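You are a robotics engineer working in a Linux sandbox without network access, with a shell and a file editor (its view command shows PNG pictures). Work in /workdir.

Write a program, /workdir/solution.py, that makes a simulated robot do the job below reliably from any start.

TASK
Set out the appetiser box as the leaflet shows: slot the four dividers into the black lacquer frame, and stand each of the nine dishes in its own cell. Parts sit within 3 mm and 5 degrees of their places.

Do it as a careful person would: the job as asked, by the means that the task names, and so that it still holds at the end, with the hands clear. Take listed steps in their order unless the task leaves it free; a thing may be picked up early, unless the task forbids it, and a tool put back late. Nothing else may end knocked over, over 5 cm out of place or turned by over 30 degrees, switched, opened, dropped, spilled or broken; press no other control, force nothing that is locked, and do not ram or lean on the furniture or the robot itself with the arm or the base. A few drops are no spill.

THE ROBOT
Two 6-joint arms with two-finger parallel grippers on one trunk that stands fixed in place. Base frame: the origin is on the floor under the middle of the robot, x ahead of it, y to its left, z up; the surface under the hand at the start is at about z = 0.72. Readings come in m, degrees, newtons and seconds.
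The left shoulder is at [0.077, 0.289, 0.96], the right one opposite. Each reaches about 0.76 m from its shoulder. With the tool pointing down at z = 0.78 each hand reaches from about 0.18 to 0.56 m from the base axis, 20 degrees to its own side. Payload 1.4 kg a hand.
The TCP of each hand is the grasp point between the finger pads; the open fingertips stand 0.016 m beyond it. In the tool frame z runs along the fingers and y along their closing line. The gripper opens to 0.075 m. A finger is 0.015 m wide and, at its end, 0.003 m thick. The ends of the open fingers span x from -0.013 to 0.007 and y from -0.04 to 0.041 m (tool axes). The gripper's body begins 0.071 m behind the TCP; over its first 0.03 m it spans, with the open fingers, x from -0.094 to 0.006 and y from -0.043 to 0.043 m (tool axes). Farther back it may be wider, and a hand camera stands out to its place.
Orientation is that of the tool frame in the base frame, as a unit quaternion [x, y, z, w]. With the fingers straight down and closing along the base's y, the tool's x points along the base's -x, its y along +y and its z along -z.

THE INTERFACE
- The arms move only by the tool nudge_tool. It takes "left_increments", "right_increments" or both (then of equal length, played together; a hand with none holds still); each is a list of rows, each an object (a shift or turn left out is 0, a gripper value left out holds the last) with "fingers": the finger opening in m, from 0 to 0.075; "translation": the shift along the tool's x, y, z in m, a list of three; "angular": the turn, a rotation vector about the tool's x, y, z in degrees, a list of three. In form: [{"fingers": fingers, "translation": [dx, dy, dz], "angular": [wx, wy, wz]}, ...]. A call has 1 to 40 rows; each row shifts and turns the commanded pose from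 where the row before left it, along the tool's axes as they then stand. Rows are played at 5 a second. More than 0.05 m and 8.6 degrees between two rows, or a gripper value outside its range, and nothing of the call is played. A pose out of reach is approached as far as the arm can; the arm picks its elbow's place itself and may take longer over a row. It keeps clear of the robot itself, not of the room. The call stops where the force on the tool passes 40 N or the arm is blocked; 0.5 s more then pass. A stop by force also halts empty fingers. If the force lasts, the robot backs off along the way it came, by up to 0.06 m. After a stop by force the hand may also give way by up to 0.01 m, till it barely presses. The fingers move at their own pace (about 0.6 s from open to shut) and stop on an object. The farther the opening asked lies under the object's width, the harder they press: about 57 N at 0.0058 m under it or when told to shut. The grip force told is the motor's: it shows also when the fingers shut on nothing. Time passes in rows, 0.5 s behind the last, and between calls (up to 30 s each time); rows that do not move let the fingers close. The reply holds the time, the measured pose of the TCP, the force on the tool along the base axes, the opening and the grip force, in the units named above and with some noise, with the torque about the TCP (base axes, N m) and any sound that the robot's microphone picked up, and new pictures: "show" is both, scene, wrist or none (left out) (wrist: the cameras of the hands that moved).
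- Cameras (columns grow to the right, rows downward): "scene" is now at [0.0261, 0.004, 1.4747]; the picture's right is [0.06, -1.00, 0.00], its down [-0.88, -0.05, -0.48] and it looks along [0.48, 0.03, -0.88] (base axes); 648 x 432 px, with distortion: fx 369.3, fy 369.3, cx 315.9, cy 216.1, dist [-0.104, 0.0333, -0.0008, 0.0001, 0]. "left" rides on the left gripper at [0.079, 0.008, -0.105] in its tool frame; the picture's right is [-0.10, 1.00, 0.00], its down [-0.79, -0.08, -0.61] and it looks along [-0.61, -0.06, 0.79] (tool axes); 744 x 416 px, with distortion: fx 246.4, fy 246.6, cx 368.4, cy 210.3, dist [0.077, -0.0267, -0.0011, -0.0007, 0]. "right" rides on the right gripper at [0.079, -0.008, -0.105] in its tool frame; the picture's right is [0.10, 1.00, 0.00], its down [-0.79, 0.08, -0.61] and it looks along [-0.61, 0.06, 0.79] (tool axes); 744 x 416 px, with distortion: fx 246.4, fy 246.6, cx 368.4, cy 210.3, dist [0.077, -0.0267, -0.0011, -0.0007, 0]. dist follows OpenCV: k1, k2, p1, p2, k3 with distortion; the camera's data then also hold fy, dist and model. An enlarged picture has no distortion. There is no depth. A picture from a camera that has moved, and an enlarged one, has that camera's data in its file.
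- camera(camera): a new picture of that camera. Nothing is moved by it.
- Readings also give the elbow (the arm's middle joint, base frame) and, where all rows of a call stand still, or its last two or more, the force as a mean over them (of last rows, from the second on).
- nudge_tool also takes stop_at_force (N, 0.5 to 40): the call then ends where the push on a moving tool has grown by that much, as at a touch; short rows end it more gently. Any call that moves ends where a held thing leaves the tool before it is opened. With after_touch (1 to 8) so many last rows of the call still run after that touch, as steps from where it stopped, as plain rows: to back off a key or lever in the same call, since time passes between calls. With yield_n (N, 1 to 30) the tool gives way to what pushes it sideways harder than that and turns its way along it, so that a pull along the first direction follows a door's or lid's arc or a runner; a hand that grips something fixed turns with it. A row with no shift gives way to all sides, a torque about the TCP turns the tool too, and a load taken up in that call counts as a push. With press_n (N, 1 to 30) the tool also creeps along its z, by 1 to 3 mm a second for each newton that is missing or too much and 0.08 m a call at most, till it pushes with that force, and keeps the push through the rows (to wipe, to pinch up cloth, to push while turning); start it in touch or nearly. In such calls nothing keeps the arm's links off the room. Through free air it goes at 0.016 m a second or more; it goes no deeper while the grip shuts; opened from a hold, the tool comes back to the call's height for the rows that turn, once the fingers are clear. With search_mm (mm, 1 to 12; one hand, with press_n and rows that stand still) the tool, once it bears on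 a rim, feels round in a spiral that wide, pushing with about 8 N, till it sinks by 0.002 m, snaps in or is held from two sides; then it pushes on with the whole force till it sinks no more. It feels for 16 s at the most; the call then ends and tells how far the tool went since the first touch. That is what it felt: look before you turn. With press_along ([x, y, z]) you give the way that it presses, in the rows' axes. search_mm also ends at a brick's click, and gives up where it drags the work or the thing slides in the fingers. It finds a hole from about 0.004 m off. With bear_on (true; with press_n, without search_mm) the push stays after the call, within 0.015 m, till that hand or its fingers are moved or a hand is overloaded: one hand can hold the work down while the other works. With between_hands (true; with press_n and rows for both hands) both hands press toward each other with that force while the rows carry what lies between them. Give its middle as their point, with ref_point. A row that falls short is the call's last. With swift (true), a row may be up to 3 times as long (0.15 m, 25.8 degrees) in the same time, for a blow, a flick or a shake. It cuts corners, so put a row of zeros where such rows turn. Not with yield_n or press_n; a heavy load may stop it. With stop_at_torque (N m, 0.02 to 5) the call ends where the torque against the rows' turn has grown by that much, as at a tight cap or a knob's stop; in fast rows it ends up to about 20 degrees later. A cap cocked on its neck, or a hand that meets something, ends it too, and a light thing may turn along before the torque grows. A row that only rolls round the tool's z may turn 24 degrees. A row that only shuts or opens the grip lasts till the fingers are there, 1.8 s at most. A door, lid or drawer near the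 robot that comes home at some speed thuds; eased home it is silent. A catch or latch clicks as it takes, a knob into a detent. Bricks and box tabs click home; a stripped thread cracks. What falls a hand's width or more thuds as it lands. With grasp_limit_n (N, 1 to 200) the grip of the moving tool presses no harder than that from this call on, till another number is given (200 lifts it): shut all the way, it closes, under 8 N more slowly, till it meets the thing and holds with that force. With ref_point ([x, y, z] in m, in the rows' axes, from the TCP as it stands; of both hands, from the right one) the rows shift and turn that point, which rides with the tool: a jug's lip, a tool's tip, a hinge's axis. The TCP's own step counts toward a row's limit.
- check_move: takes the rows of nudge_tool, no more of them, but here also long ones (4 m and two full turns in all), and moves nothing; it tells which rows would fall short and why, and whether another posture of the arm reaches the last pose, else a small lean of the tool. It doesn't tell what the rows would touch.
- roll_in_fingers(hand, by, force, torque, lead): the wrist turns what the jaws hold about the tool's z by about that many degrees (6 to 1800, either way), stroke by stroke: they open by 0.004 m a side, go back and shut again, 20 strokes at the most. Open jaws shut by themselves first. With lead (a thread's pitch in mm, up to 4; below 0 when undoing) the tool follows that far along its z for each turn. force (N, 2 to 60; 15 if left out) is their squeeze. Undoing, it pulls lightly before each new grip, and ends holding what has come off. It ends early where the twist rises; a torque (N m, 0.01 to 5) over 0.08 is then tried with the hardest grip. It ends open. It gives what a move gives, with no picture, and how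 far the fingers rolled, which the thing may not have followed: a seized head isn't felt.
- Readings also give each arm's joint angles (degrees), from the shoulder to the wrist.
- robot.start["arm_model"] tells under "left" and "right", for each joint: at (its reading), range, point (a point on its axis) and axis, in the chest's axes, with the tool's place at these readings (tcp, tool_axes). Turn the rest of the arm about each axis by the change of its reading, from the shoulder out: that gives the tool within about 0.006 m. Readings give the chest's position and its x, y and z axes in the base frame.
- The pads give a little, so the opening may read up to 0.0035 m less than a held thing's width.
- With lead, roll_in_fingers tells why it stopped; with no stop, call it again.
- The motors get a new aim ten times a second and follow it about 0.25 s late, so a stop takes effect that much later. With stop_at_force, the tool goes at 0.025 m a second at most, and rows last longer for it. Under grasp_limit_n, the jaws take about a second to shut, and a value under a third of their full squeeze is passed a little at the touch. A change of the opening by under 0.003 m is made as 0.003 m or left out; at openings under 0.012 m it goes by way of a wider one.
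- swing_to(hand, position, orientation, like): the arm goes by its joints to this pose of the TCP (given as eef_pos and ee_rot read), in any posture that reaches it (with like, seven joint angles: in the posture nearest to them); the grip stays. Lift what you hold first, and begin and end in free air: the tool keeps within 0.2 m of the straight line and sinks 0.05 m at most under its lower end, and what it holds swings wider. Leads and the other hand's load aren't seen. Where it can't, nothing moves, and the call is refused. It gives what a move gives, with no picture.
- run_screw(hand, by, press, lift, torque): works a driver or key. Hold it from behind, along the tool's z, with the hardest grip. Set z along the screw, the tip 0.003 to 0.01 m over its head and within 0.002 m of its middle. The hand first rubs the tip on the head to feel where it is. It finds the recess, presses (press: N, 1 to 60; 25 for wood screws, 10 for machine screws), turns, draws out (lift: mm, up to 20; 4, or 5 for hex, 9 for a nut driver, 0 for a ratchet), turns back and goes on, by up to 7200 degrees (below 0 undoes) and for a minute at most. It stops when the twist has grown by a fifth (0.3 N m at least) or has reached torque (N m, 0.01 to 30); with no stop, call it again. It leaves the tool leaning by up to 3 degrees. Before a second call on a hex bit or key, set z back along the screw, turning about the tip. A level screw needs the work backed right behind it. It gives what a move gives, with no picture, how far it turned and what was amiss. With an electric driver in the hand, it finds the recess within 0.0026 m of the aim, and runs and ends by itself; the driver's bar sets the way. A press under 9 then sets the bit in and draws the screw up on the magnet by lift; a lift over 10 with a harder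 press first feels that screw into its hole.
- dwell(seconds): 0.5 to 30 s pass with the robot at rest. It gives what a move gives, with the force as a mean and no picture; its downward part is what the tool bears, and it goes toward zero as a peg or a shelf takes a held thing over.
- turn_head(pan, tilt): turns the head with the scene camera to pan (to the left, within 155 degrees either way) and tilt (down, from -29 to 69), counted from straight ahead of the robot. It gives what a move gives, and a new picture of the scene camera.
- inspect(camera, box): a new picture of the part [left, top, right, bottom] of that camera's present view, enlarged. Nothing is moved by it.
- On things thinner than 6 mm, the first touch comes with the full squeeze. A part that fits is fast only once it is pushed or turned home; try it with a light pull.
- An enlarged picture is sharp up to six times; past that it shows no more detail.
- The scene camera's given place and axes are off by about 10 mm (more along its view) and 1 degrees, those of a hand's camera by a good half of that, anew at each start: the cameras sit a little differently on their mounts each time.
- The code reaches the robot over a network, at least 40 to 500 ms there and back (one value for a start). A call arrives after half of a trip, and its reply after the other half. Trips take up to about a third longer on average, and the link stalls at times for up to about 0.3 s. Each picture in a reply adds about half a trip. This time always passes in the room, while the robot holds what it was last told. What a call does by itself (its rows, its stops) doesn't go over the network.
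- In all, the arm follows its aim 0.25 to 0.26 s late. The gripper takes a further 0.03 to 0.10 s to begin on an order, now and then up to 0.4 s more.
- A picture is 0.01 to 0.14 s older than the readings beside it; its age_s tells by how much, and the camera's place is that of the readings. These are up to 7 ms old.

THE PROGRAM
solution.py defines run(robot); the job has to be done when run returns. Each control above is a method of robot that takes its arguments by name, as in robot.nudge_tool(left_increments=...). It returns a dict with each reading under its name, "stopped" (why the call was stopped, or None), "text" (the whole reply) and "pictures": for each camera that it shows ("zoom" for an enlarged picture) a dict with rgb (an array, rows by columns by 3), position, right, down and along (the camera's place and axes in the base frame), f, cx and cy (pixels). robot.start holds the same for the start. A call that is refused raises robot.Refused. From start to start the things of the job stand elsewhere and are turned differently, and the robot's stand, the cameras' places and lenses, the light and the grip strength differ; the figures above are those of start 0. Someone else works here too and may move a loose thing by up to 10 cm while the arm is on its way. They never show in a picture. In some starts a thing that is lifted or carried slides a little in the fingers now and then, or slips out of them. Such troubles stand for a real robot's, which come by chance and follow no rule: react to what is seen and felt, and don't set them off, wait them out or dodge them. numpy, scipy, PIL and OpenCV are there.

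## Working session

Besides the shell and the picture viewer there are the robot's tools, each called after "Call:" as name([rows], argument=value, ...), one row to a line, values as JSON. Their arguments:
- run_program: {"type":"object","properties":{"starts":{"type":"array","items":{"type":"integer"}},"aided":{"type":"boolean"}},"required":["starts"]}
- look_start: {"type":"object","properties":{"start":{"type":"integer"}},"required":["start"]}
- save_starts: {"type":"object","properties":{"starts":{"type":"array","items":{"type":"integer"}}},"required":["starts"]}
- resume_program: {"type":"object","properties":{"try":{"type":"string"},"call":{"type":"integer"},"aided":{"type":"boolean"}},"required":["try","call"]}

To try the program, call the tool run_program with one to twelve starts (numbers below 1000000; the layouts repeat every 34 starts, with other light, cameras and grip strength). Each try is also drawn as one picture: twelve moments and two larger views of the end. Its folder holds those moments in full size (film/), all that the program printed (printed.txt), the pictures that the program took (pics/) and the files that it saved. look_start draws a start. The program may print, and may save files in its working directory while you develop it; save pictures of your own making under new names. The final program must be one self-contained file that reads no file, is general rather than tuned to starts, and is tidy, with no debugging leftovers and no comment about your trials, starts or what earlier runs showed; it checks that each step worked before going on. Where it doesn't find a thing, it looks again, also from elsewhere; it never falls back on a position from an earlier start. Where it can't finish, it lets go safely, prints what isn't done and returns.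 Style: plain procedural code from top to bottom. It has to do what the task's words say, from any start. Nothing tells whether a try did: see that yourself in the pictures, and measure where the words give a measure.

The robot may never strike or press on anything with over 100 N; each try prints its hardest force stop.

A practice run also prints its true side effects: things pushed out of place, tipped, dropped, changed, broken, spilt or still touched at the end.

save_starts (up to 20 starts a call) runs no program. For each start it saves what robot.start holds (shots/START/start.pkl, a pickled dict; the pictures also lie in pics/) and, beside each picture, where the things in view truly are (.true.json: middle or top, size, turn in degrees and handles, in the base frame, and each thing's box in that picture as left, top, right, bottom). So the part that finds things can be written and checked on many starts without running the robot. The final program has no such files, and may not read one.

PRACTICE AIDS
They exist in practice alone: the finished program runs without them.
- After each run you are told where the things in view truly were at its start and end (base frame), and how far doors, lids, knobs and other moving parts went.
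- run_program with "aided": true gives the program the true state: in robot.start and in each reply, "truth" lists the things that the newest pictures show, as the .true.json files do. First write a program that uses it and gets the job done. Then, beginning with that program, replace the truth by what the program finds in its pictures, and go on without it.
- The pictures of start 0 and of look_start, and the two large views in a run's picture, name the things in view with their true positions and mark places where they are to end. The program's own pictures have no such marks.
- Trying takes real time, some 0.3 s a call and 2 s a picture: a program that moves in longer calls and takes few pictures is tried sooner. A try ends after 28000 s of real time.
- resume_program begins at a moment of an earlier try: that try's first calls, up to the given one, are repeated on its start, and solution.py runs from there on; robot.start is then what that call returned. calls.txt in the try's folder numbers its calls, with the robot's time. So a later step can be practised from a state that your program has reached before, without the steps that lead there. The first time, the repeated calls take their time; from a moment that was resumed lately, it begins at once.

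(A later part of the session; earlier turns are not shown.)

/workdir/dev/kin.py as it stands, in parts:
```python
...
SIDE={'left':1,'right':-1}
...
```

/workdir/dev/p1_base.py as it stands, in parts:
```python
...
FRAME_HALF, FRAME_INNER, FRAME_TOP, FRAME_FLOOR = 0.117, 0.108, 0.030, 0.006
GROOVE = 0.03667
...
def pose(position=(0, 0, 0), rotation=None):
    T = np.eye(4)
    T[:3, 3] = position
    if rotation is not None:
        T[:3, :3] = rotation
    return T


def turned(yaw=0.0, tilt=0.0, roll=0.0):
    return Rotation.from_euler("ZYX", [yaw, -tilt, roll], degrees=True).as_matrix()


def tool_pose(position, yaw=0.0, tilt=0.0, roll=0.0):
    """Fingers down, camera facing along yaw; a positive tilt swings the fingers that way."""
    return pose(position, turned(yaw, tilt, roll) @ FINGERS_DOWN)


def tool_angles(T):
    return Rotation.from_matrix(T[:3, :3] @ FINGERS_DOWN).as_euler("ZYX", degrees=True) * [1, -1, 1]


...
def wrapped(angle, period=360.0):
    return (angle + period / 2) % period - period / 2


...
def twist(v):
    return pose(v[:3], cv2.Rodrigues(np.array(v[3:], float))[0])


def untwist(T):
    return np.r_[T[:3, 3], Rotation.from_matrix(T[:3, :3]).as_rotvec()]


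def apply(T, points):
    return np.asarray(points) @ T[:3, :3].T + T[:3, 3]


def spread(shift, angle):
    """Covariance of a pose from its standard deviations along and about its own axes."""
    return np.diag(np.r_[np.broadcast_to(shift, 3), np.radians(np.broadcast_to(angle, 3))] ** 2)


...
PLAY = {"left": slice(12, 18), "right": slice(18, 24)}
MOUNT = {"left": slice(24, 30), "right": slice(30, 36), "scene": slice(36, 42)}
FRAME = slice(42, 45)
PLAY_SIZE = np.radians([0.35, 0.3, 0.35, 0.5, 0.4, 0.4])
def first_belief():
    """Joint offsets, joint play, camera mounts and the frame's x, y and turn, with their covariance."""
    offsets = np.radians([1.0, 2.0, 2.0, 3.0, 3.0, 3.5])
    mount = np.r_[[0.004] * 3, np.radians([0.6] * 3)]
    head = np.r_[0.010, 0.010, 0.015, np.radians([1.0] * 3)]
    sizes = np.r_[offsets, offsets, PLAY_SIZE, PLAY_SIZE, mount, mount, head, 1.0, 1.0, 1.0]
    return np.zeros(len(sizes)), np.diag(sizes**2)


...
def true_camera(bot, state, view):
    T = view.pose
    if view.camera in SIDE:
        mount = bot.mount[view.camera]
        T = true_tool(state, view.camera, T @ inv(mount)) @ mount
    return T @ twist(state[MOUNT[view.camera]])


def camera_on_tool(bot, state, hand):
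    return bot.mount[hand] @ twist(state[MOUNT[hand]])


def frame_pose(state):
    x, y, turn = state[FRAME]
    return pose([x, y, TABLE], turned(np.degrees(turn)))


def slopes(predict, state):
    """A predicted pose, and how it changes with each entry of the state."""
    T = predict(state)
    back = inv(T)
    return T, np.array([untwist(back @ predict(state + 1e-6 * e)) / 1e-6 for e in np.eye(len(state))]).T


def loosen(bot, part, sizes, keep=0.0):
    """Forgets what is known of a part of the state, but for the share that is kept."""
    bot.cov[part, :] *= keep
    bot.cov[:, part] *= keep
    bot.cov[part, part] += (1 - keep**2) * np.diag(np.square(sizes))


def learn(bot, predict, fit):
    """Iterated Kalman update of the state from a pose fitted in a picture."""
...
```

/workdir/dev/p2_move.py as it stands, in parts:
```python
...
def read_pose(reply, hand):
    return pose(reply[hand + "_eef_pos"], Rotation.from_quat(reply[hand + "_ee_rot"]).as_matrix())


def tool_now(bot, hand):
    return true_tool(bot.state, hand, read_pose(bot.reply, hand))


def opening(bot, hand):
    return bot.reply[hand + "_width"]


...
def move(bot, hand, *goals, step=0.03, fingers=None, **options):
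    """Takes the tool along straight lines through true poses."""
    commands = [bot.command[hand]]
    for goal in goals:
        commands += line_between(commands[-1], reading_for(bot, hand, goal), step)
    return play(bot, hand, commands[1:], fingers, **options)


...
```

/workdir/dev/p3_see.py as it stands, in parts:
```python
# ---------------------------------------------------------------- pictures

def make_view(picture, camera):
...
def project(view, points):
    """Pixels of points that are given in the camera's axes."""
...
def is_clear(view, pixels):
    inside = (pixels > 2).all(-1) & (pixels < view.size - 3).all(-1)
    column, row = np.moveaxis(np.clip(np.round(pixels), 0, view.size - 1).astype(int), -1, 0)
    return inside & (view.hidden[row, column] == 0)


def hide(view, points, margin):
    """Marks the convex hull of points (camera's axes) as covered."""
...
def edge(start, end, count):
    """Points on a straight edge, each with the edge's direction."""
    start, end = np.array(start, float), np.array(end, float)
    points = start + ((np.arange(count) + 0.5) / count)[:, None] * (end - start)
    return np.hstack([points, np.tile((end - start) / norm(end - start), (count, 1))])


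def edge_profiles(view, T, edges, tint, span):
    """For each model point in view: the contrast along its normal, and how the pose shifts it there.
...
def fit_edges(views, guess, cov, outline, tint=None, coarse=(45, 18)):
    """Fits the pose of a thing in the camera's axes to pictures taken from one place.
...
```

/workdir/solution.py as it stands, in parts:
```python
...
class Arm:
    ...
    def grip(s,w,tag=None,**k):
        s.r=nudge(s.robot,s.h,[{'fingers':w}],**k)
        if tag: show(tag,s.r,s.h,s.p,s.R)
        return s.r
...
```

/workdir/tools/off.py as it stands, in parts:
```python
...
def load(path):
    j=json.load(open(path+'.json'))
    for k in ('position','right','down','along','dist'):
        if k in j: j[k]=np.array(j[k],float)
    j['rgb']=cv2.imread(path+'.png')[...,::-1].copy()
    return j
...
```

```bash
cd /workdir; cat > tmp/t.py <<'E'
exec(''.join(open(f'dev/{f}.py').read() for f in ('p1_base','p2_move','p3_see')))
import pickle
from scipy.optimize import least_squares
np.set_printoptions(precision=4,suppress=True,linewidth=170)
def verts(p):
    return dict(A=[p[0],0,p[1]],E=[p[2],p[3],p[4]],F=p[5:8],G=p[8:11],B=[p[11],0,p[12]],C=[p[13],0,p[14]],D=[p[15],0,p[16]])
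p0=np.array([0.0095,0.016, 0.0095,0.002,0.016, 0.012,0.0075,-0.014, 0.0175,0.020,-0.058, 0.0185,-0.0665, -0.001,0.015, -0.042,-0.038]); p=p0.copy()
def outl(p,w=0.075):
    V={k:np.array(v) for k,v in verts(p).items()}; o=[]
    for s in (-1,1):
        f=lambda X:(X+[0,w/2,0])*[1,s,1]
        for a,b,n,t in (('E','F',14,1),('F','G',16,0.85),('C','D',24,0.85),('A','B',14,0.8)):
            o.append(edge(f(V[a]+0.06*(V[b]-V[a])),f(V[a]+t*(V[b]-V[a])),n))
        o.append(edge(f(V['A']),f(V['E']),3))
    return np.vstack(o)
data=[]
for s in range(38):
    d=pickle.load(open(f'shots/{s}/start.pkl','rb'))
    for h in SIDE:
        v=make_view(d['pictures'][h],h); data.append((s,h,v,inv(read_pose(d,h))@v.pose,d[h+'_width']))
def fit(p,v,M,w):
    T0=inv(M); G=np.array([untwist(inv(T0)@twist(1e-6*e)@T0)/1e-6 for e in np.eye(6)]).T
    return fit_edges([v],T0,G@spread(0.004,0.6)@G.T,lambda eye:outl(p,w),None,coarse=(30,10))
for it in range(4):
    obs=[]; sh=[]
    for s,h,v,M,w in data:
        f=fit(p,v,M,w); sh.append(f.share)
        E=outl(p,w); uv=project(v,apply(f.pose,E[:,:3])); t=project(v,apply(f.pose,E[:,:3]+1e-5*E[:,3:]))-uv; n=t[:,::-1]*[-1,1]/norm(t,axis=1,keepdims=True)
        span=3 if it<2 else 1.5
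        st,c,_=edge_profiles(v,f.pose,E,None,span); k=c.argmax(1); ok=(c.max(1)>0.6)&(k>0)&(k<len(st)-1)
        if f.share>0.4: obs.append((v,M,w,untwist(inv(M)@inv(f.pose)),uv+st[k][:,None]*n,n,ok))
    print(it,np.round(np.percentile(sh,[0,10,50,90]),2),len(obs))
    ms=np.array([o[3] for o in obs]); S=np.r_[[0.004]*3,[0.01]*3]
    for gn in range(3):
        Hs=np.eye(17)/0.004**2; Hs[1,1]=Hs[4,4]=1/0.0002**2; g=Hs@(p0-p); blocks=[]
        for i,(v,M,w,_,u,n,ok) in enumerate(obs):
            r=lambda p,m:(((project(v,apply(inv(M@twist(m)),outl(p,w)[:,:3]))-u)*n).sum(1))[ok]
            r0=r(p,ms[i]); Jp=np.array([(r(p+1e-6*e,ms[i])-r0)/1e-6 for e in np.eye(17)]).T; Jm=np.array([(r(p,ms[i]+1e-6*e)-r0)/1e-6 for e in np.eye(6)]).T
            wt=1/(1+(r0/0.6)**2)**2/0.8**2
            A=Jm.T@(Jm*wt[:,None])+np.diag(1/S**2); B=Jm.T@(Jp*wt[:,None]); b=-Jm.T@(wt*r0)-ms[i]/S**2
            Hs+=Jp.T@(Jp*wt[:,None])-B.T@np.linalg.solve(A,B); g+=-Jp.T@(wt*r0)-B.T@np.linalg.solve(A,b); blocks.append((A,B,b))
        dp=np.linalg.solve(Hs,g); p=p+dp
        for i,(A,B,b) in enumerate(blocks): ms[i]+=np.linalg.solve(A,b-B@dp)
    print({k:np.round(v,4).tolist() for k,v in verts(p).items()}); print(ms.mean(0),ms.std(0),np.abs(ms).max(0))
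print(np.round(sh,2))
E
time python3 tmp/t.py
```

```text
0 [0.41 0.58 0.68 0.73] 76
{'A': [0.0058, 0.0, 0.016], 'E': [0.0067, 0.0029, 0.0158], 'F': [0.0108, 0.0054, -0.0162], 'G': [0.014, 0.0198, -0.0596], 'B': [0.0142, 0.0, -0.0681], 'C': [-0.0053, 0.0, 0.0158], 'D': [-0.0448, 0.0, -0.0413]}
[-0.     -0.0008  0.0006  0.0012  0.0003  0.0016] [0.0033 0.0032 0.0069 0.007  0.0075 0.006 ] [0.0085 0.0073 0.0156 0.0161 0.0186 0.0148]
1 [0.5  0.83 0.92 0.96] 76
{'A': [0.0056, 0.0, 0.0161], 'E': [0.0069, 0.0028, 0.0158], 'F': [0.0107, 0.0054, -0.0165], 'G': [0.0135, 0.0193, -0.0578], 'B': [0.0137, 0.0, -0.0663], 'C': [-0.0046, 0.0, 0.0179], 'D': [-0.0419, 0.0, -0.0381]}
[-0.0002 -0.0007  0.0005  0.0011  0.0005  0.0014] [0.0032 0.0032 0.007  0.0076 0.0079 0.0063] [0.0078 0.0073 0.0159 0.0179 0.019  0.0149]
2 [0.57 0.86 0.92 0.97] 76
{'A': [0.0056, 0.0, 0.016], 'E': [0.0071, 0.0027, 0.0158], 'F': [0.0106, 0.0055, -0.0164], 'G': [0.0132, 0.0197, -0.0579], 'B': [0.0136, 0.0, -0.0662], 'C': [-0.0047, 0.0, 0.0176], 'D': [-0.0417, 0.0, -0.0376]}
[-0.0001 -0.0007  0.0005  0.001   0.0001  0.0014] [0.0032 0.0032 0.007  0.0074 0.0077 0.0062] [0.0078 0.0075 0.0158 0.0184 0.0175 0.0147]
3 [0.55 0.86 0.93 0.97] 76
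{'A': [0.0056, 0.0, 0.016], 'E': [0.0071, 0.0026, 0.0158], 'F': [0.0106, 0.0055, -0.0164], 'G': [0.0133, 0.0197, -0.058], 'B': [0.0137, 0.0, -0.0664], 'C': [-0.0049, 0.0, 0.0174], 'D': [-0.0422, 0.0, -0.0383]}
[-0.0001 -0.0007  0.0005  0.0011  0.0001  0.0014] [0.0032 0.0032 0.0069 0.0075 0.0077 0.0063] [0.0079 0.0075 0.0158 0.018  0.0173 0.015 ]
[0.94 0.99 0.87 0.99 0.93 0.98 0.92 0.97 0.91 0.89 0.9  0.94 0.92 0.88 0.89 0.95 0.96 0.91 0.98 0.55 0.73 0.86 0.96 0.91 0.96 0.87 0.94 0.94 0.96 0.94 0.98 0.9  0.96
 0.97 0.93 0.91 0.94 0.89 0.96 0.84 0.95 0.83 0.97 0.96 0.95 0.95 0.95 0.82 0.89 0.89 0.94 0.91 0.94 0.94 0.87 0.88 0.98 0.92 0.95 0.95 0.94 0.85 0.91 0.92 0.95 0.87
 0.87 0.91 0.94 0.85 0.94 0.96 0.87 0.86 0.98 0.61]
real	0m16.188s
user	0m25.274s
sys	0m0.460s
```

```bash
cd /workdir; sed -i 's/mount = np.r_\[\[0.004\] \* 3, np.radians(\[0.6\] \* 3)\]/mount = np.r_[0.0035, 0.0035, 0.0075, np.radians([0.5] * 3)]/' dev/p1_base.py
cat > dev/p4_things.py <<'E'
# ---------------------------------------------------------------- the fingers and the frame in pictures

BRIGHTNESS = (0.33, 0.33, 0.33)
FINGER_CORNERS = np.array([  # in the tool's axes, y counted outward from the pad
    [0.0056, 0.0, 0.0160], [0.0071, 0.0026, 0.0158], [0.0106, 0.0055, -0.0164], [0.0133, 0.0197, -0.0580],
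    [0.0137, 0.0, -0.0664], [-0.0049, 0.0, 0.0174], [-0.0422, 0.0, -0.0383], [0.0137, 0.0260, -0.0664]])


def finger_corners(width, side):
    return (FINGER_CORNERS + [0, width / 2, 0]) * [1, side, 1]


def finger_outline(width):
    edges = []
    for side in (-1, 1):
        corners = finger_corners(width, side)
        for a, b, count in ((0, 1, 3), (1, 2, 14), (2, 3, 16), (0, 4, 14), (5, 6, 24)):
            edges.append(edge(corners[a], corners[a] + 0.85 * (corners[b] - corners[a]), count))
    return np.vstack(edges)


def box_corners(low, high):
    return np.array([[x, y, z] for x in (low[0], high[0]) for y in (low[1], high[1]) for z in (low[2], high[2])])


def hide_gripper(bot, view):
    tool = inv(camera_on_tool(bot, bot.state, view.camera))
    margin = 3.5 * view.focal[0] / 246
    for side in (-1, 1):
        corners = finger_corners(opening(bot, view.camera), side)
        hide(view, apply(tool, corners[[0, 1, 2, 4, 5, 6]]), margin)
        hide(view, apply(tool, corners[[2, 3, 4, 6, 7]]), margin)
    hide(view, apply(tool, box_corners([-0.03, -0.075, -0.12], [0.015, 0.075, -0.062])), margin)


def look(bot, camera, box=None):
    """A new picture, enlarged if a box is given, with the hand's own fingers masked."""
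    if box is None:
        view = make_view(bot.robot.camera(camera=camera)["pictures"][camera], camera)
    else:
        view = make_view(bot.robot.inspect(camera=camera, box=[int(v) for v in box])["pictures"]["zoom"], camera)
    if camera in SIDE:
        hide_gripper(bot, view)
        travel = norm(untwist(inv(bot.last_look[camera]) @ view.pose) * [1, 1, 1, 0.2, 0.2, 0.2])
        loosen(bot, PLAY[camera], PLAY_SIZE, keep=0.2 + 0.8 * np.exp(-travel / 0.03))
        bot.last_look[camera] = view.pose
    return view


def calibrate_fingers(bot, view):
    """Learns from the open fingers in the picture how the camera sits on the hand."""
    hand = view.camera

    def predict(state):
        return inv(camera_on_tool(bot, state, hand))

    bare = SimpleNamespace(**{**vars(view), "hidden": np.zeros_like(view.hidden)})
    guess, H = slopes(predict, bot.state)
    fit = fit_edges([bare], guess, H @ bot.cov @ H.T + spread(0.001, 0.2),
                    lambda eye: finger_outline(opening(bot, hand)), coarse=(30, 10))
    if fit.share > 0.8:
        learn(bot, predict, fit)
    return fit.share > 0.8


def frame_outline(eye):
    edges = []
    for quarter in range(4):
        turn = pose(rotation=turned(90 * quarter))
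        height = 0.0 if eye @ turn[:3, 0] > FRAME_HALF else FRAME_TOP
        edges.append(edge(apply(turn, [FRAME_HALF, -0.114, height]), apply(turn, [FRAME_HALF, 0.114, height]), 70))
    return np.vstack(edges)


def see_frame(bot, views):
    """Fits the frame's outline and learns from it; tells whether it was where it was expected."""
    def predict(state):
        return inv(true_camera(bot, state, views[0])) @ frame_pose(state)

    guess, H = slopes(predict, bot.state)
    fit = fit_edges(views, guess, 2 * H @ bot.cov @ H.T + spread(0.001, 0.2), frame_outline, BRIGHTNESS)
    debug("frame", views, fit, frame_outline)
    if fit.found < 40 or fit.share < 0.5:
        return False
    learn(bot, predict, fit)
    return True


E
cat > dev/dbg.py <<'E'
import pickle
np.set_printoptions(precision=4,suppress=True,linewidth=170)
DBG={'n':0,'save':True}
def debug(tag,views,fit,outline):
    DBG['n']+=1
    print(f"[{DBG['n']}] {tag} found={fit.found} share={fit.share:.2f} surprise={fit.surprise:.1f}")
    if not DBG['save']: return
    for i,v in enumerate(views):
        im=(255*(v.rgb/255.)**0.7).astype(np.uint8)[...,::-1].copy()
        E=outline(inv(fit.pose)[:3,3]); X=apply(fit.pose,E[:,:3]); uv=project(v,X[X[:,2]>0.02]); ok=is_clear(v,uv)
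        for u,o in zip(uv,ok):
            if (np.abs(u)<2000).all(): cv2.circle(im,tuple(np.round(u*16).astype(int).tolist()),12,(0,255,0) if o else (255,0,255),-1,cv2.LINE_AA,4)
        cv2.imwrite(f"d{DBG['n']:03d}_{tag}{i}.jpg",im)
def new_bot(robot):
    s=robot.start; state,cov=first_belief()
    bot=SimpleNamespace(robot=robot,reply=s,state=state,cov=cov,command={h:read_pose(s,h) for h in SIDE},mount={},last_look={})
    for h in SIDE:
        v=make_view(s['pictures'][h],h); bot.mount[h]=inv(read_pose(s,h))@v.pose; bot.last_look[h]=v.pose
        print(h,'fingers',calibrate_fingers(bot,v))
    return bot
def swing(bot,h,T):
    bot.reply=bot.robot.swing_to(hand=h,position=T[:3,3].tolist(),orientation=Rotation.from_matrix(T[:3,:3]).as_quat().tolist()); bot.command[h]=T
def truth(r,name): return [t for t in r['truth'] if name in t['name']]
def status(bot,h,tag=''):
    r=bot.reply; T=read_pose(r,h); C=bot.command[h]
    print(f"{tag} t={r['time_s']} p={tool_now(bot,h)[:3,3]} ang={tool_angles(tool_now(bot,h)).round(1)} lag={((T[:3,3]-C[:3,3])*1000).round(1)} {(tool_angles(T)-tool_angles(C)).round(1)} F={r[h+'_ft_force']} w={r[h+'_width']} g={r[h+'_finger_force']} {r['stopped'] or ''}")
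E
cat > dev/e1.py <<'E'
def run(robot):
    bot=new_bot(robot)
    for h,s in SIDE.items(): swing(bot,h,tool_pose([0.25,s*0.45,1.0]))
    r=robot.turn_head(pan=0,tilt=58)
    F=truth(r,'frame')[0]; c=np.array(F['centre']); yaw=wrapped(F['yaw'],90)
    bot.state[FRAME]=[c[0],c[1],np.radians(yaw)]; loosen(bot,FRAME,[0.001,0.001,0.01])
    red=np.array(truth(r,'red')[-1]['centre']); pale=np.array(truth(r,'pale')[-1]['centre'])
    h='left'
    for y,t,ro in ((-45,-10,0),(-90,0,8),(0,5,-8)):
        move(bot,h,tool_pose(c+[0,0,0.10]-turned(yaw+y)@[0.04,0,0],yaw+y,t,ro)); status(bot,h)
        v=look(bot,h); calibrate_fingers(bot,v); see_frame(bot,[v]); print(np.degrees(bot.state[:6]),bot.state[MOUNT[h]],bot.state[FRAME])
    g=red+[-0.04,0,0.011-0.011+0.016]
    move(bot,h,tool_pose(g+[0,0,0.08]),tool_pose(g+[0,0,0.035]),fingers=0.035); status(bot,h); look(bot,h)
    move(bot,h,tool_pose(g),step=0.01); status(bot,h); look(bot,h)
    grip(bot,h,0); status(bot,h,'shut'); look(bot,h)
    move(bot,h,tool_pose(g+[0,0,0.05]),step=0.01); status(bot,h,'up')
    Fp=frame_pose(bot.state)
    over=lambda z:Fp@tool_pose([-GROOVE,0.04,z],-90)
    move(bot,h,over(0.03+0.05),over(0.03+0.027+0.008)); status(bot,h,'over')
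    v=look(bot,h); see_frame(bot,[v])
    z=look(bot,h,[250,0,498,139])
    robot.camera(camera='scene'); robot.inspect(camera='scene',box=[240,150,420,270])
E
cat > tools/mk.sh <<'E'
#!/bin/bash
cd /workdir; cat dev/p[0-9]_*.py dev/dbg.py dev/$1.py > solution.py
E
chmod +x tools/mk.sh; tools/mk.sh e1
```

```text
(no output)
```

Call:
run_program(starts=[2], aided=true)

```text
start 2: the program ran to its end; ended at 27 s after 21 calls; force stops 0; side effects: none; picture: runs/010_start2/film.png
truly, at the start (base frame, m): lacquer frame middle [0.45, -0.031, 0.735], turned -86.0 degrees; red divider middle [0.39, 0.298, 0.735], turned 0.0 degrees; pale divider middle [0.39, 0.246, 0.735], turned 0.0 degrees; red divider middle [0.39, 0.194, 0.735], turned 0.0 degrees; pale divider middle [0.39, 0.142, 0.735], turned 0.0 degrees; edamame dish middle [0.608, -0.342, 0.742], turned 167.0 degrees; tofu dish middle [0.505, -0.355, 0.742], turned 154.0 degrees; pumpkin dish middle [0.486, -0.21, 0.742], turned 71.0 degrees; black bean dish middle [0.386, -0.283, 0.742], turned 103.0 degrees; radish dish middle [0.342, -0.37, 0.742], turned 106.0 degrees; roe dish middle [0.247, -0.154, 0.742], turned 110.0 degrees; omelette dish middle [0.231, -0.393, 0.742], turned 145.0 degrees; cucumber dish middle [0.257, -0.299, 0.742], turned -105.0 degrees; plum dish middle [0.336, -0.498, 0.742], turned -51.0 degrees
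truly, at the end (base frame, m): lacquer frame middle [0.45, -0.031, 0.735], turned -86.0 degrees; red divider middle [0.39, 0.298, 0.735], turned 0.0 degrees; pale divider middle [0.39, 0.244, 0.735], turned 0.0 degrees; red divider middle [0.39, 0.194, 0.735], turned 0.0 degrees; pale divider middle [0.39, 0.142, 0.735], turned 0.0 degrees; edamame dish middle [0.608, -0.342, 0.742], turned 167.0 degrees; tofu dish middle [0.505, -0.355, 0.742], turned 154.0 degrees; pumpkin dish middle [0.486, -0.21, 0.742], turned 71.0 degrees; black bean dish middle [0.386, -0.283, 0.742], turned 103.0 degrees; radish dish middle [0.342, -0.37, 0.742], turned 106.0 degrees; roe dish middle [0.247, -0.154, 0.742], turned 110.0 degrees; omelette dish middle [0.231, -0.393, 0.742], turned 145.0 degrees; cucumber dish middle [0.257, -0.299, 0.742], turned -105.0 degrees; plum dish middle [0.336, -0.498, 0.742], turned -51.0 degrees; appetiser leaflet middle [0.727, -0.024, 0.853], turned -94.0 degrees
left fingers True
right fingers True
 t=8.3 p=[0.4043 0.0346 0.8504] ang=[-37.2  -7.9  -0.1] lag=[-15.5  39.4  15.4] [ 3.8  2.1 -0.1] F=[-4.3, 3.0, -0.3] w=0.075 g=0.0 
[1] frame found=160 share=0.98 surprise=1.3
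[-0.2894 -0.3108 -0.8031  0.8184 -1.9642  1.0038] [ 0.0016  0.0021  0.0007 -0.0094  0.0023 -0.0016] [ 0.4498 -0.0308  0.0709]
 t=11.0 p=[0.4295 0.0549 0.8484] ang=[-81.8   0.6   9. ] lag=[-18.   45.8  13.7] [4.2 0.6 0.9] F=[3.6, -2.4, -1.1] w=0.075 g=0.1 
[2] frame found=129 share=0.99 surprise=2.7
[-0.3163 -0.9923  0.3017  1.3028 -2.2005  1.2039] [ 0.0015  0.0021  0.0005 -0.0092  0.0026 -0.0023] [ 0.4496 -0.0306  0.0682]
 t=15.1 p=[0.3933 0.0085 0.8473] ang=[ 7.6  5.5 -8.6] lag=[-16.1  42.   13.3] [ 3.6  0.4 -0.6] F=[1.8, -0.8, -1.0] w=0.075 g=0.1 
[3] frame found=183 share=0.94 surprise=3.8
[-0.5422  0.2388 -1.327   1.8597 -2.4898  1.1507] [ 0.0014  0.002   0.0006 -0.0097  0.0031 -0.0025] [ 0.4496 -0.0305  0.0658]
 t=18.2 p=[0.3228 0.2315 0.7996] ang=[ 4.   0.7 -1.1] lag=[-27.1  37.   13.3] [ 4.   0.8 -1.1] F=[-0.7, -0.4, 1.5] w=0.035 g=0.1 
 t=19.8 p=[0.3218 0.2323 0.7625] ang=[ 3.9  0.6 -1. ] lag=[-28.2  37.8  11.3] [ 3.9  0.7 -1. ] F=[-0.5, -0.6, 3.6] w=0.035 g=0.0 
shut t=21.1 p=[0.3206 0.2333 0.7619] ang=[ 4.   0.5 -0.9] lag=[-29.4  38.8  10.7] [ 4.   0.6 -0.9] F=[0.6, -0.2, 0.8] w=0.0 g=38.5 
up t=22.9 p=[0.3193 0.2334 0.8118] ang=[ 4.   0.5 -0.9] lag=[-30.7  38.8  10.4] [ 4.   0.6 -0.9] F=[0.1, 0.2, -1.0] w=0.0 g=38.6 
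over t=26.3 p=[0.3942 0.049  0.8005] ang=[-82.    0.8   0.6] lag=[-17.   42.   15.3] [4.2 0.8 0.5] F=[-3.2, 2.6, 0.9] w=0.0 g=38.7 
[4] frame found=138 share=0.85 surprise=3.0
```

```bash
cd /workdir && ls && ls dev tools runs && cat dev/p1_base.py dev/p2_move.py
```

```text
dev
pics
runs
shots
solution.py
start0
tmp
tools
dev:
dbg.py
e1.py
exp_common.py
kin.py
p1_base.py
p2_move.py
p3_see.py
p4_things.py
vis0.py

runs:
002_start1
004_start0
005_start0
006_start2
007_start4
008_start4
009_start2
009_start22
009_start3
009_start9
010_start2

tools:
mk.sh
mont.py
off.py
summ.py
"""Sets out the appetiser box: four dividers into the frame, nine dishes into their cells.

Poses are 4x4 matrices in the base frame, lengths are metres, angles are degrees.
The arms' readings are several degrees off, so every picture of the frame also
refines a small error model of the arms and cameras, and all fine moves are
steered by what the hand's own camera sees.
"""
from types import SimpleNamespace

import cv2
import numpy as np
from numpy.linalg import inv, norm
from scipy.optimize import linear_sum_assignment
from scipy.spatial.transform import Rotation

# ---------------------------------------------------------------- the parts

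TABLE = 0.72
FRAME_HALF, FRAME_INNER, FRAME_TOP, FRAME_FLOOR = 0.117, 0.108, 0.030, 0.006
GROOVE = 0.03667
BAR_HALF, BAR_THICK, BAR_HEIGHT = 0.1115, 0.005, 0.022
DISH_RADIUS, DISH_RIM = 0.026, 0.040

# ---------------------------------------------------------------- geometry

UP = np.array([0.0, 0.0, 1.0])
FINGERS_DOWN = np.diag([-1.0, 1.0, -1.0])
SIDE = {"left": 1, "right": -1}


def pose(position=(0, 0, 0), rotation=None):
    T = np.eye(4)
    T[:3, 3] = position
    if rotation is not None:
        T[:3, :3] = rotation
    return T


def turned(yaw=0.0, tilt=0.0, roll=0.0):
    return Rotation.from_euler("ZYX", [yaw, -tilt, roll], degrees=True).as_matrix()


def tool_pose(position, yaw=0.0, tilt=0.0, roll=0.0):
    """Fingers down, camera facing along yaw; a positive tilt swings the fingers that way."""
    return pose(position, turned(yaw, tilt, roll) @ FINGERS_DOWN)


def tool_angles(T):
    return Rotation.from_matrix(T[:3, :3] @ FINGERS_DOWN).as_euler("ZYX", degrees=True) * [1, -1, 1]


def heading(vector):
    return float(np.degrees(np.arctan2(vector[1], vector[0])))


def wrapped(angle, period=360.0):
    return (angle + period / 2) % period - period / 2


def shifted(T, shift):
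    return pose(shift) @ T


def twist(v):
    return pose(v[:3], cv2.Rodrigues(np.array(v[3:], float))[0])


def untwist(T):
    return np.r_[T[:3, 3], Rotation.from_matrix(T[:3, :3]).as_rotvec()]


def apply(T, points):
    return np.asarray(points) @ T[:3, :3].T + T[:3, 3]


def spread(shift, angle):
    """Covariance of a pose from its standard deviations along and about its own axes."""
    return np.diag(np.r_[np.broadcast_to(shift, 3), np.radians(np.broadcast_to(angle, 3))] ** 2)


# ---------------------------------------------------------------- the arms

UPPER_ARM, FOREARM, ELBOW_BEND = 0.264, 0.2523, 13.75


def arm_posture(hand, T):
    """Joint angles, spare reach, and a point and axis of each joint, for a tool pose."""
    side = SIDE[hand]
    base = np.array([0.06, 0.3 * side, 0.96])
    wrist = apply(T, [-0.043, 0.0, -0.167])
    swing = heading(wrist - base)
    out, across = turned(swing)[:, 0], turned(swing)[:, 1]
    pitch = np.arctan2(T[:3, 2] @ out, T[2, 2]) % (2 * np.pi)
    shoulder = base + 0.02 * out
    knuckle = wrist - 0.0737 * (np.sin(pitch) * out + np.cos(pitch) * UP)
    span = norm(knuckle - shoulder)
    bend = np.arccos(np.clip((span**2 - UPPER_ARM**2 - FOREARM**2) / (2 * UPPER_ARM * FOREARM), -1, 1))
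    lift = np.arctan2((knuckle - shoulder) @ out, knuckle[2] - shoulder[2])
    lift -= np.arctan2(FOREARM * np.sin(bend), UPPER_ARM + FOREARM * np.cos(bend))
    elbow = shoulder + UPPER_ARM * (np.sin(lift) * out + np.cos(lift) * UP)
    lean_axis = np.cos(pitch) * out - np.sin(pitch) * UP
    angles = np.degrees([lift, bend, pitch - lift - bend, np.arcsin(np.clip(T[:3, 2] @ across, -1, 1)),
                         np.arctan2(lean_axis @ T[:3, 1], lean_axis @ T[:3, 0])])
    angles += [0, ELBOW_BEND, -ELBOW_BEND, 0, 0]
    joints = [(base, UP), (shoulder, across), (elbow, across), (knuckle, across),
              (wrist, lean_axis), (wrist, T[:3, 2])]
    return angles, UPPER_ARM + FOREARM - span, joints


def leeway(hand, T):
    """Millimetres of spare reach or degrees of spare joint travel, whichever is less."""
    (lift, bend, nod, lean, roll), spare, _ = arm_posture(hand, T)
    return min(1000 * spare, 118 - lift, lift + 60, 165 - bend, 88 - abs(nod), 80 - abs(lean), 118 - abs(roll))


# ---------------------------------------------------------------- the error model

OFFSETS = {"left": slice(0, 6), "right": slice(6, 12)}
PLAY = {"left": slice(12, 18), "right": slice(18, 24)}
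MOUNT = {"left": slice(24, 30), "right": slice(30, 36), "scene": slice(36, 42)}
FRAME = slice(42, 45)
PLAY_SIZE = np.radians([0.35, 0.3, 0.35, 0.5, 0.4, 0.4])


def first_belief():
    """Joint offsets, joint play, camera mounts and the frame's x, y and turn, with their covariance."""
    offsets = np.radians([1.0, 2.0, 2.0, 3.0, 3.0, 3.5])
    mount = np.r_[0.0035, 0.0035, 0.0075, np.radians([0.5] * 3)]
    head = np.r_[0.010, 0.010, 0.015, np.radians([1.0] * 3)]
    sizes = np.r_[offsets, offsets, PLAY_SIZE, PLAY_SIZE, mount, mount, head, 1.0, 1.0, 1.0]
    return np.zeros(len(sizes)), np.diag(sizes**2)


def true_tool(state, hand, reading):
    T = np.eye(4)
    for (point, axis), error in zip(arm_posture(hand, reading)[2], state[OFFSETS[hand]] + state[PLAY[hand]]):
        turn = cv2.Rodrigues(axis * error)[0]
        T = T @ pose(point - turn @ point, turn)
    return T @ reading


def reading_for(bot, hand, goal):
    """The pose to command so that the tool truly comes to the goal."""
    reading = goal
    for _ in range(4):
        reading = reading @ inv(true_tool(bot.state, hand, reading)) @ goal
    return reading


def true_camera(bot, state, view):
    T = view.pose
    if view.camera in SIDE:
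        mount = bot.mount[view.camera]
        T = true_tool(state, view.camera, T @ inv(mount)) @ mount
    return T @ twist(state[MOUNT[view.camera]])


def camera_on_tool(bot, state, hand):
    return bot.mount[hand] @ twist(state[MOUNT[hand]])


def frame_pose(state):
    x, y, turn = state[FRAME]
    return pose([x, y, TABLE], turned(np.degrees(turn)))


def slopes(predict, state):
    """A predicted pose, and how it changes with each entry of the state."""
    T = predict(state)
    back = inv(T)
    return T, np.array([untwist(back @ predict(state + 1e-6 * e)) / 1e-6 for e in np.eye(len(state))]).T


def loosen(bot, part, sizes, keep=0.0):
    """Forgets what is known of a part of the state, but for the share that is kept."""
    bot.cov[part, :] *= keep
    bot.cov[:, part] *= keep
    bot.cov[part, part] += (1 - keep**2) * np.diag(np.square(sizes))


def learn(bot, predict, fit):
    """Iterated Kalman update of the state from a pose fitted in a picture."""
    noise = inv(fit.weight + inv(spread(1.0, 90))) + spread(0.00015, 0.04)
    state = bot.state
    for _ in range(3):
        T, H = slopes(predict, state)
        gain = bot.cov @ H.T @ inv(H @ bot.cov @ H.T + noise)
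        state = bot.state + gain @ (untwist(inv(T) @ fit.pose) + H @ (state - bot.state))
    keep = np.eye(len(state)) - gain @ H
    bot.state, bot.cov = state, keep @ bot.cov @ keep.T + gain @ noise @ gain.T


# ---------------------------------------------------------------- moving

class Trouble(Exception):
    """A step did not work out."""


def read_pose(reply, hand):
    return pose(reply[hand + "_eef_pos"], Rotation.from_quat(reply[hand + "_ee_rot"]).as_matrix())


def tool_now(bot, hand):
    return true_tool(bot.state, hand, read_pose(bot.reply, hand))


def opening(bot, hand):
    return bot.reply[hand + "_width"]


def can_reach(bot, hand, goal, spare=5.0):
    return leeway(hand, reading_for(bot, hand, goal)) >= spare


def line_between(start, end, step, turn=7.0):
    """Poses along a straight line, with yaw, tilt and roll changing evenly."""
    a, b = tool_angles(start), tool_angles(end)
    count = int(max(1, np.ceil(norm(end[:3, 3] - start[:3, 3]) / step), np.ceil(np.abs(b - a).sum() / turn)))
    return [tool_pose(start[:3, 3] + (end[:3, 3] - start[:3, 3]) * i / count, *(a + (b - a) * i / count))
            for i in range(1, count + 1)]


def play(bot, hand, commands, fingers=None, **options):
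    """Sends commanded poses as rows; tells whether all of them ran."""
    for first in range(0, len(commands), 40):
        rows, last = [], bot.command[hand]
        for command in commands[first:first + 40]:
            step = untwist(inv(last) @ command)
            rows.append({"translation": step[:3].tolist(), "angular": np.degrees(step[3:]).tolist()})
            last = command
        if fingers is not None:
            rows[0]["fingers"] = float(fingers)
        bot.reply = bot.robot.nudge_tool(**{hand + "_increments": rows}, **options)
        bot.command[hand] = last
        if bot.reply["stopped"]:
            bot.command[hand] = read_pose(bot.reply, hand)
            return False
    return True


def move(bot, hand, *goals, step=0.03, fingers=None, **options):
    """Takes the tool along straight lines through true poses."""
    commands = [bot.command[hand]]
    for goal in goals:
        commands += line_between(commands[-1], reading_for(bot, hand, goal), step)
    return play(bot, hand, commands[1:], fingers, **options)


def grip(bot, hand, width, **options):
    play(bot, hand, [bot.command[hand]], width, **options)
    return opening(bot, hand)
```

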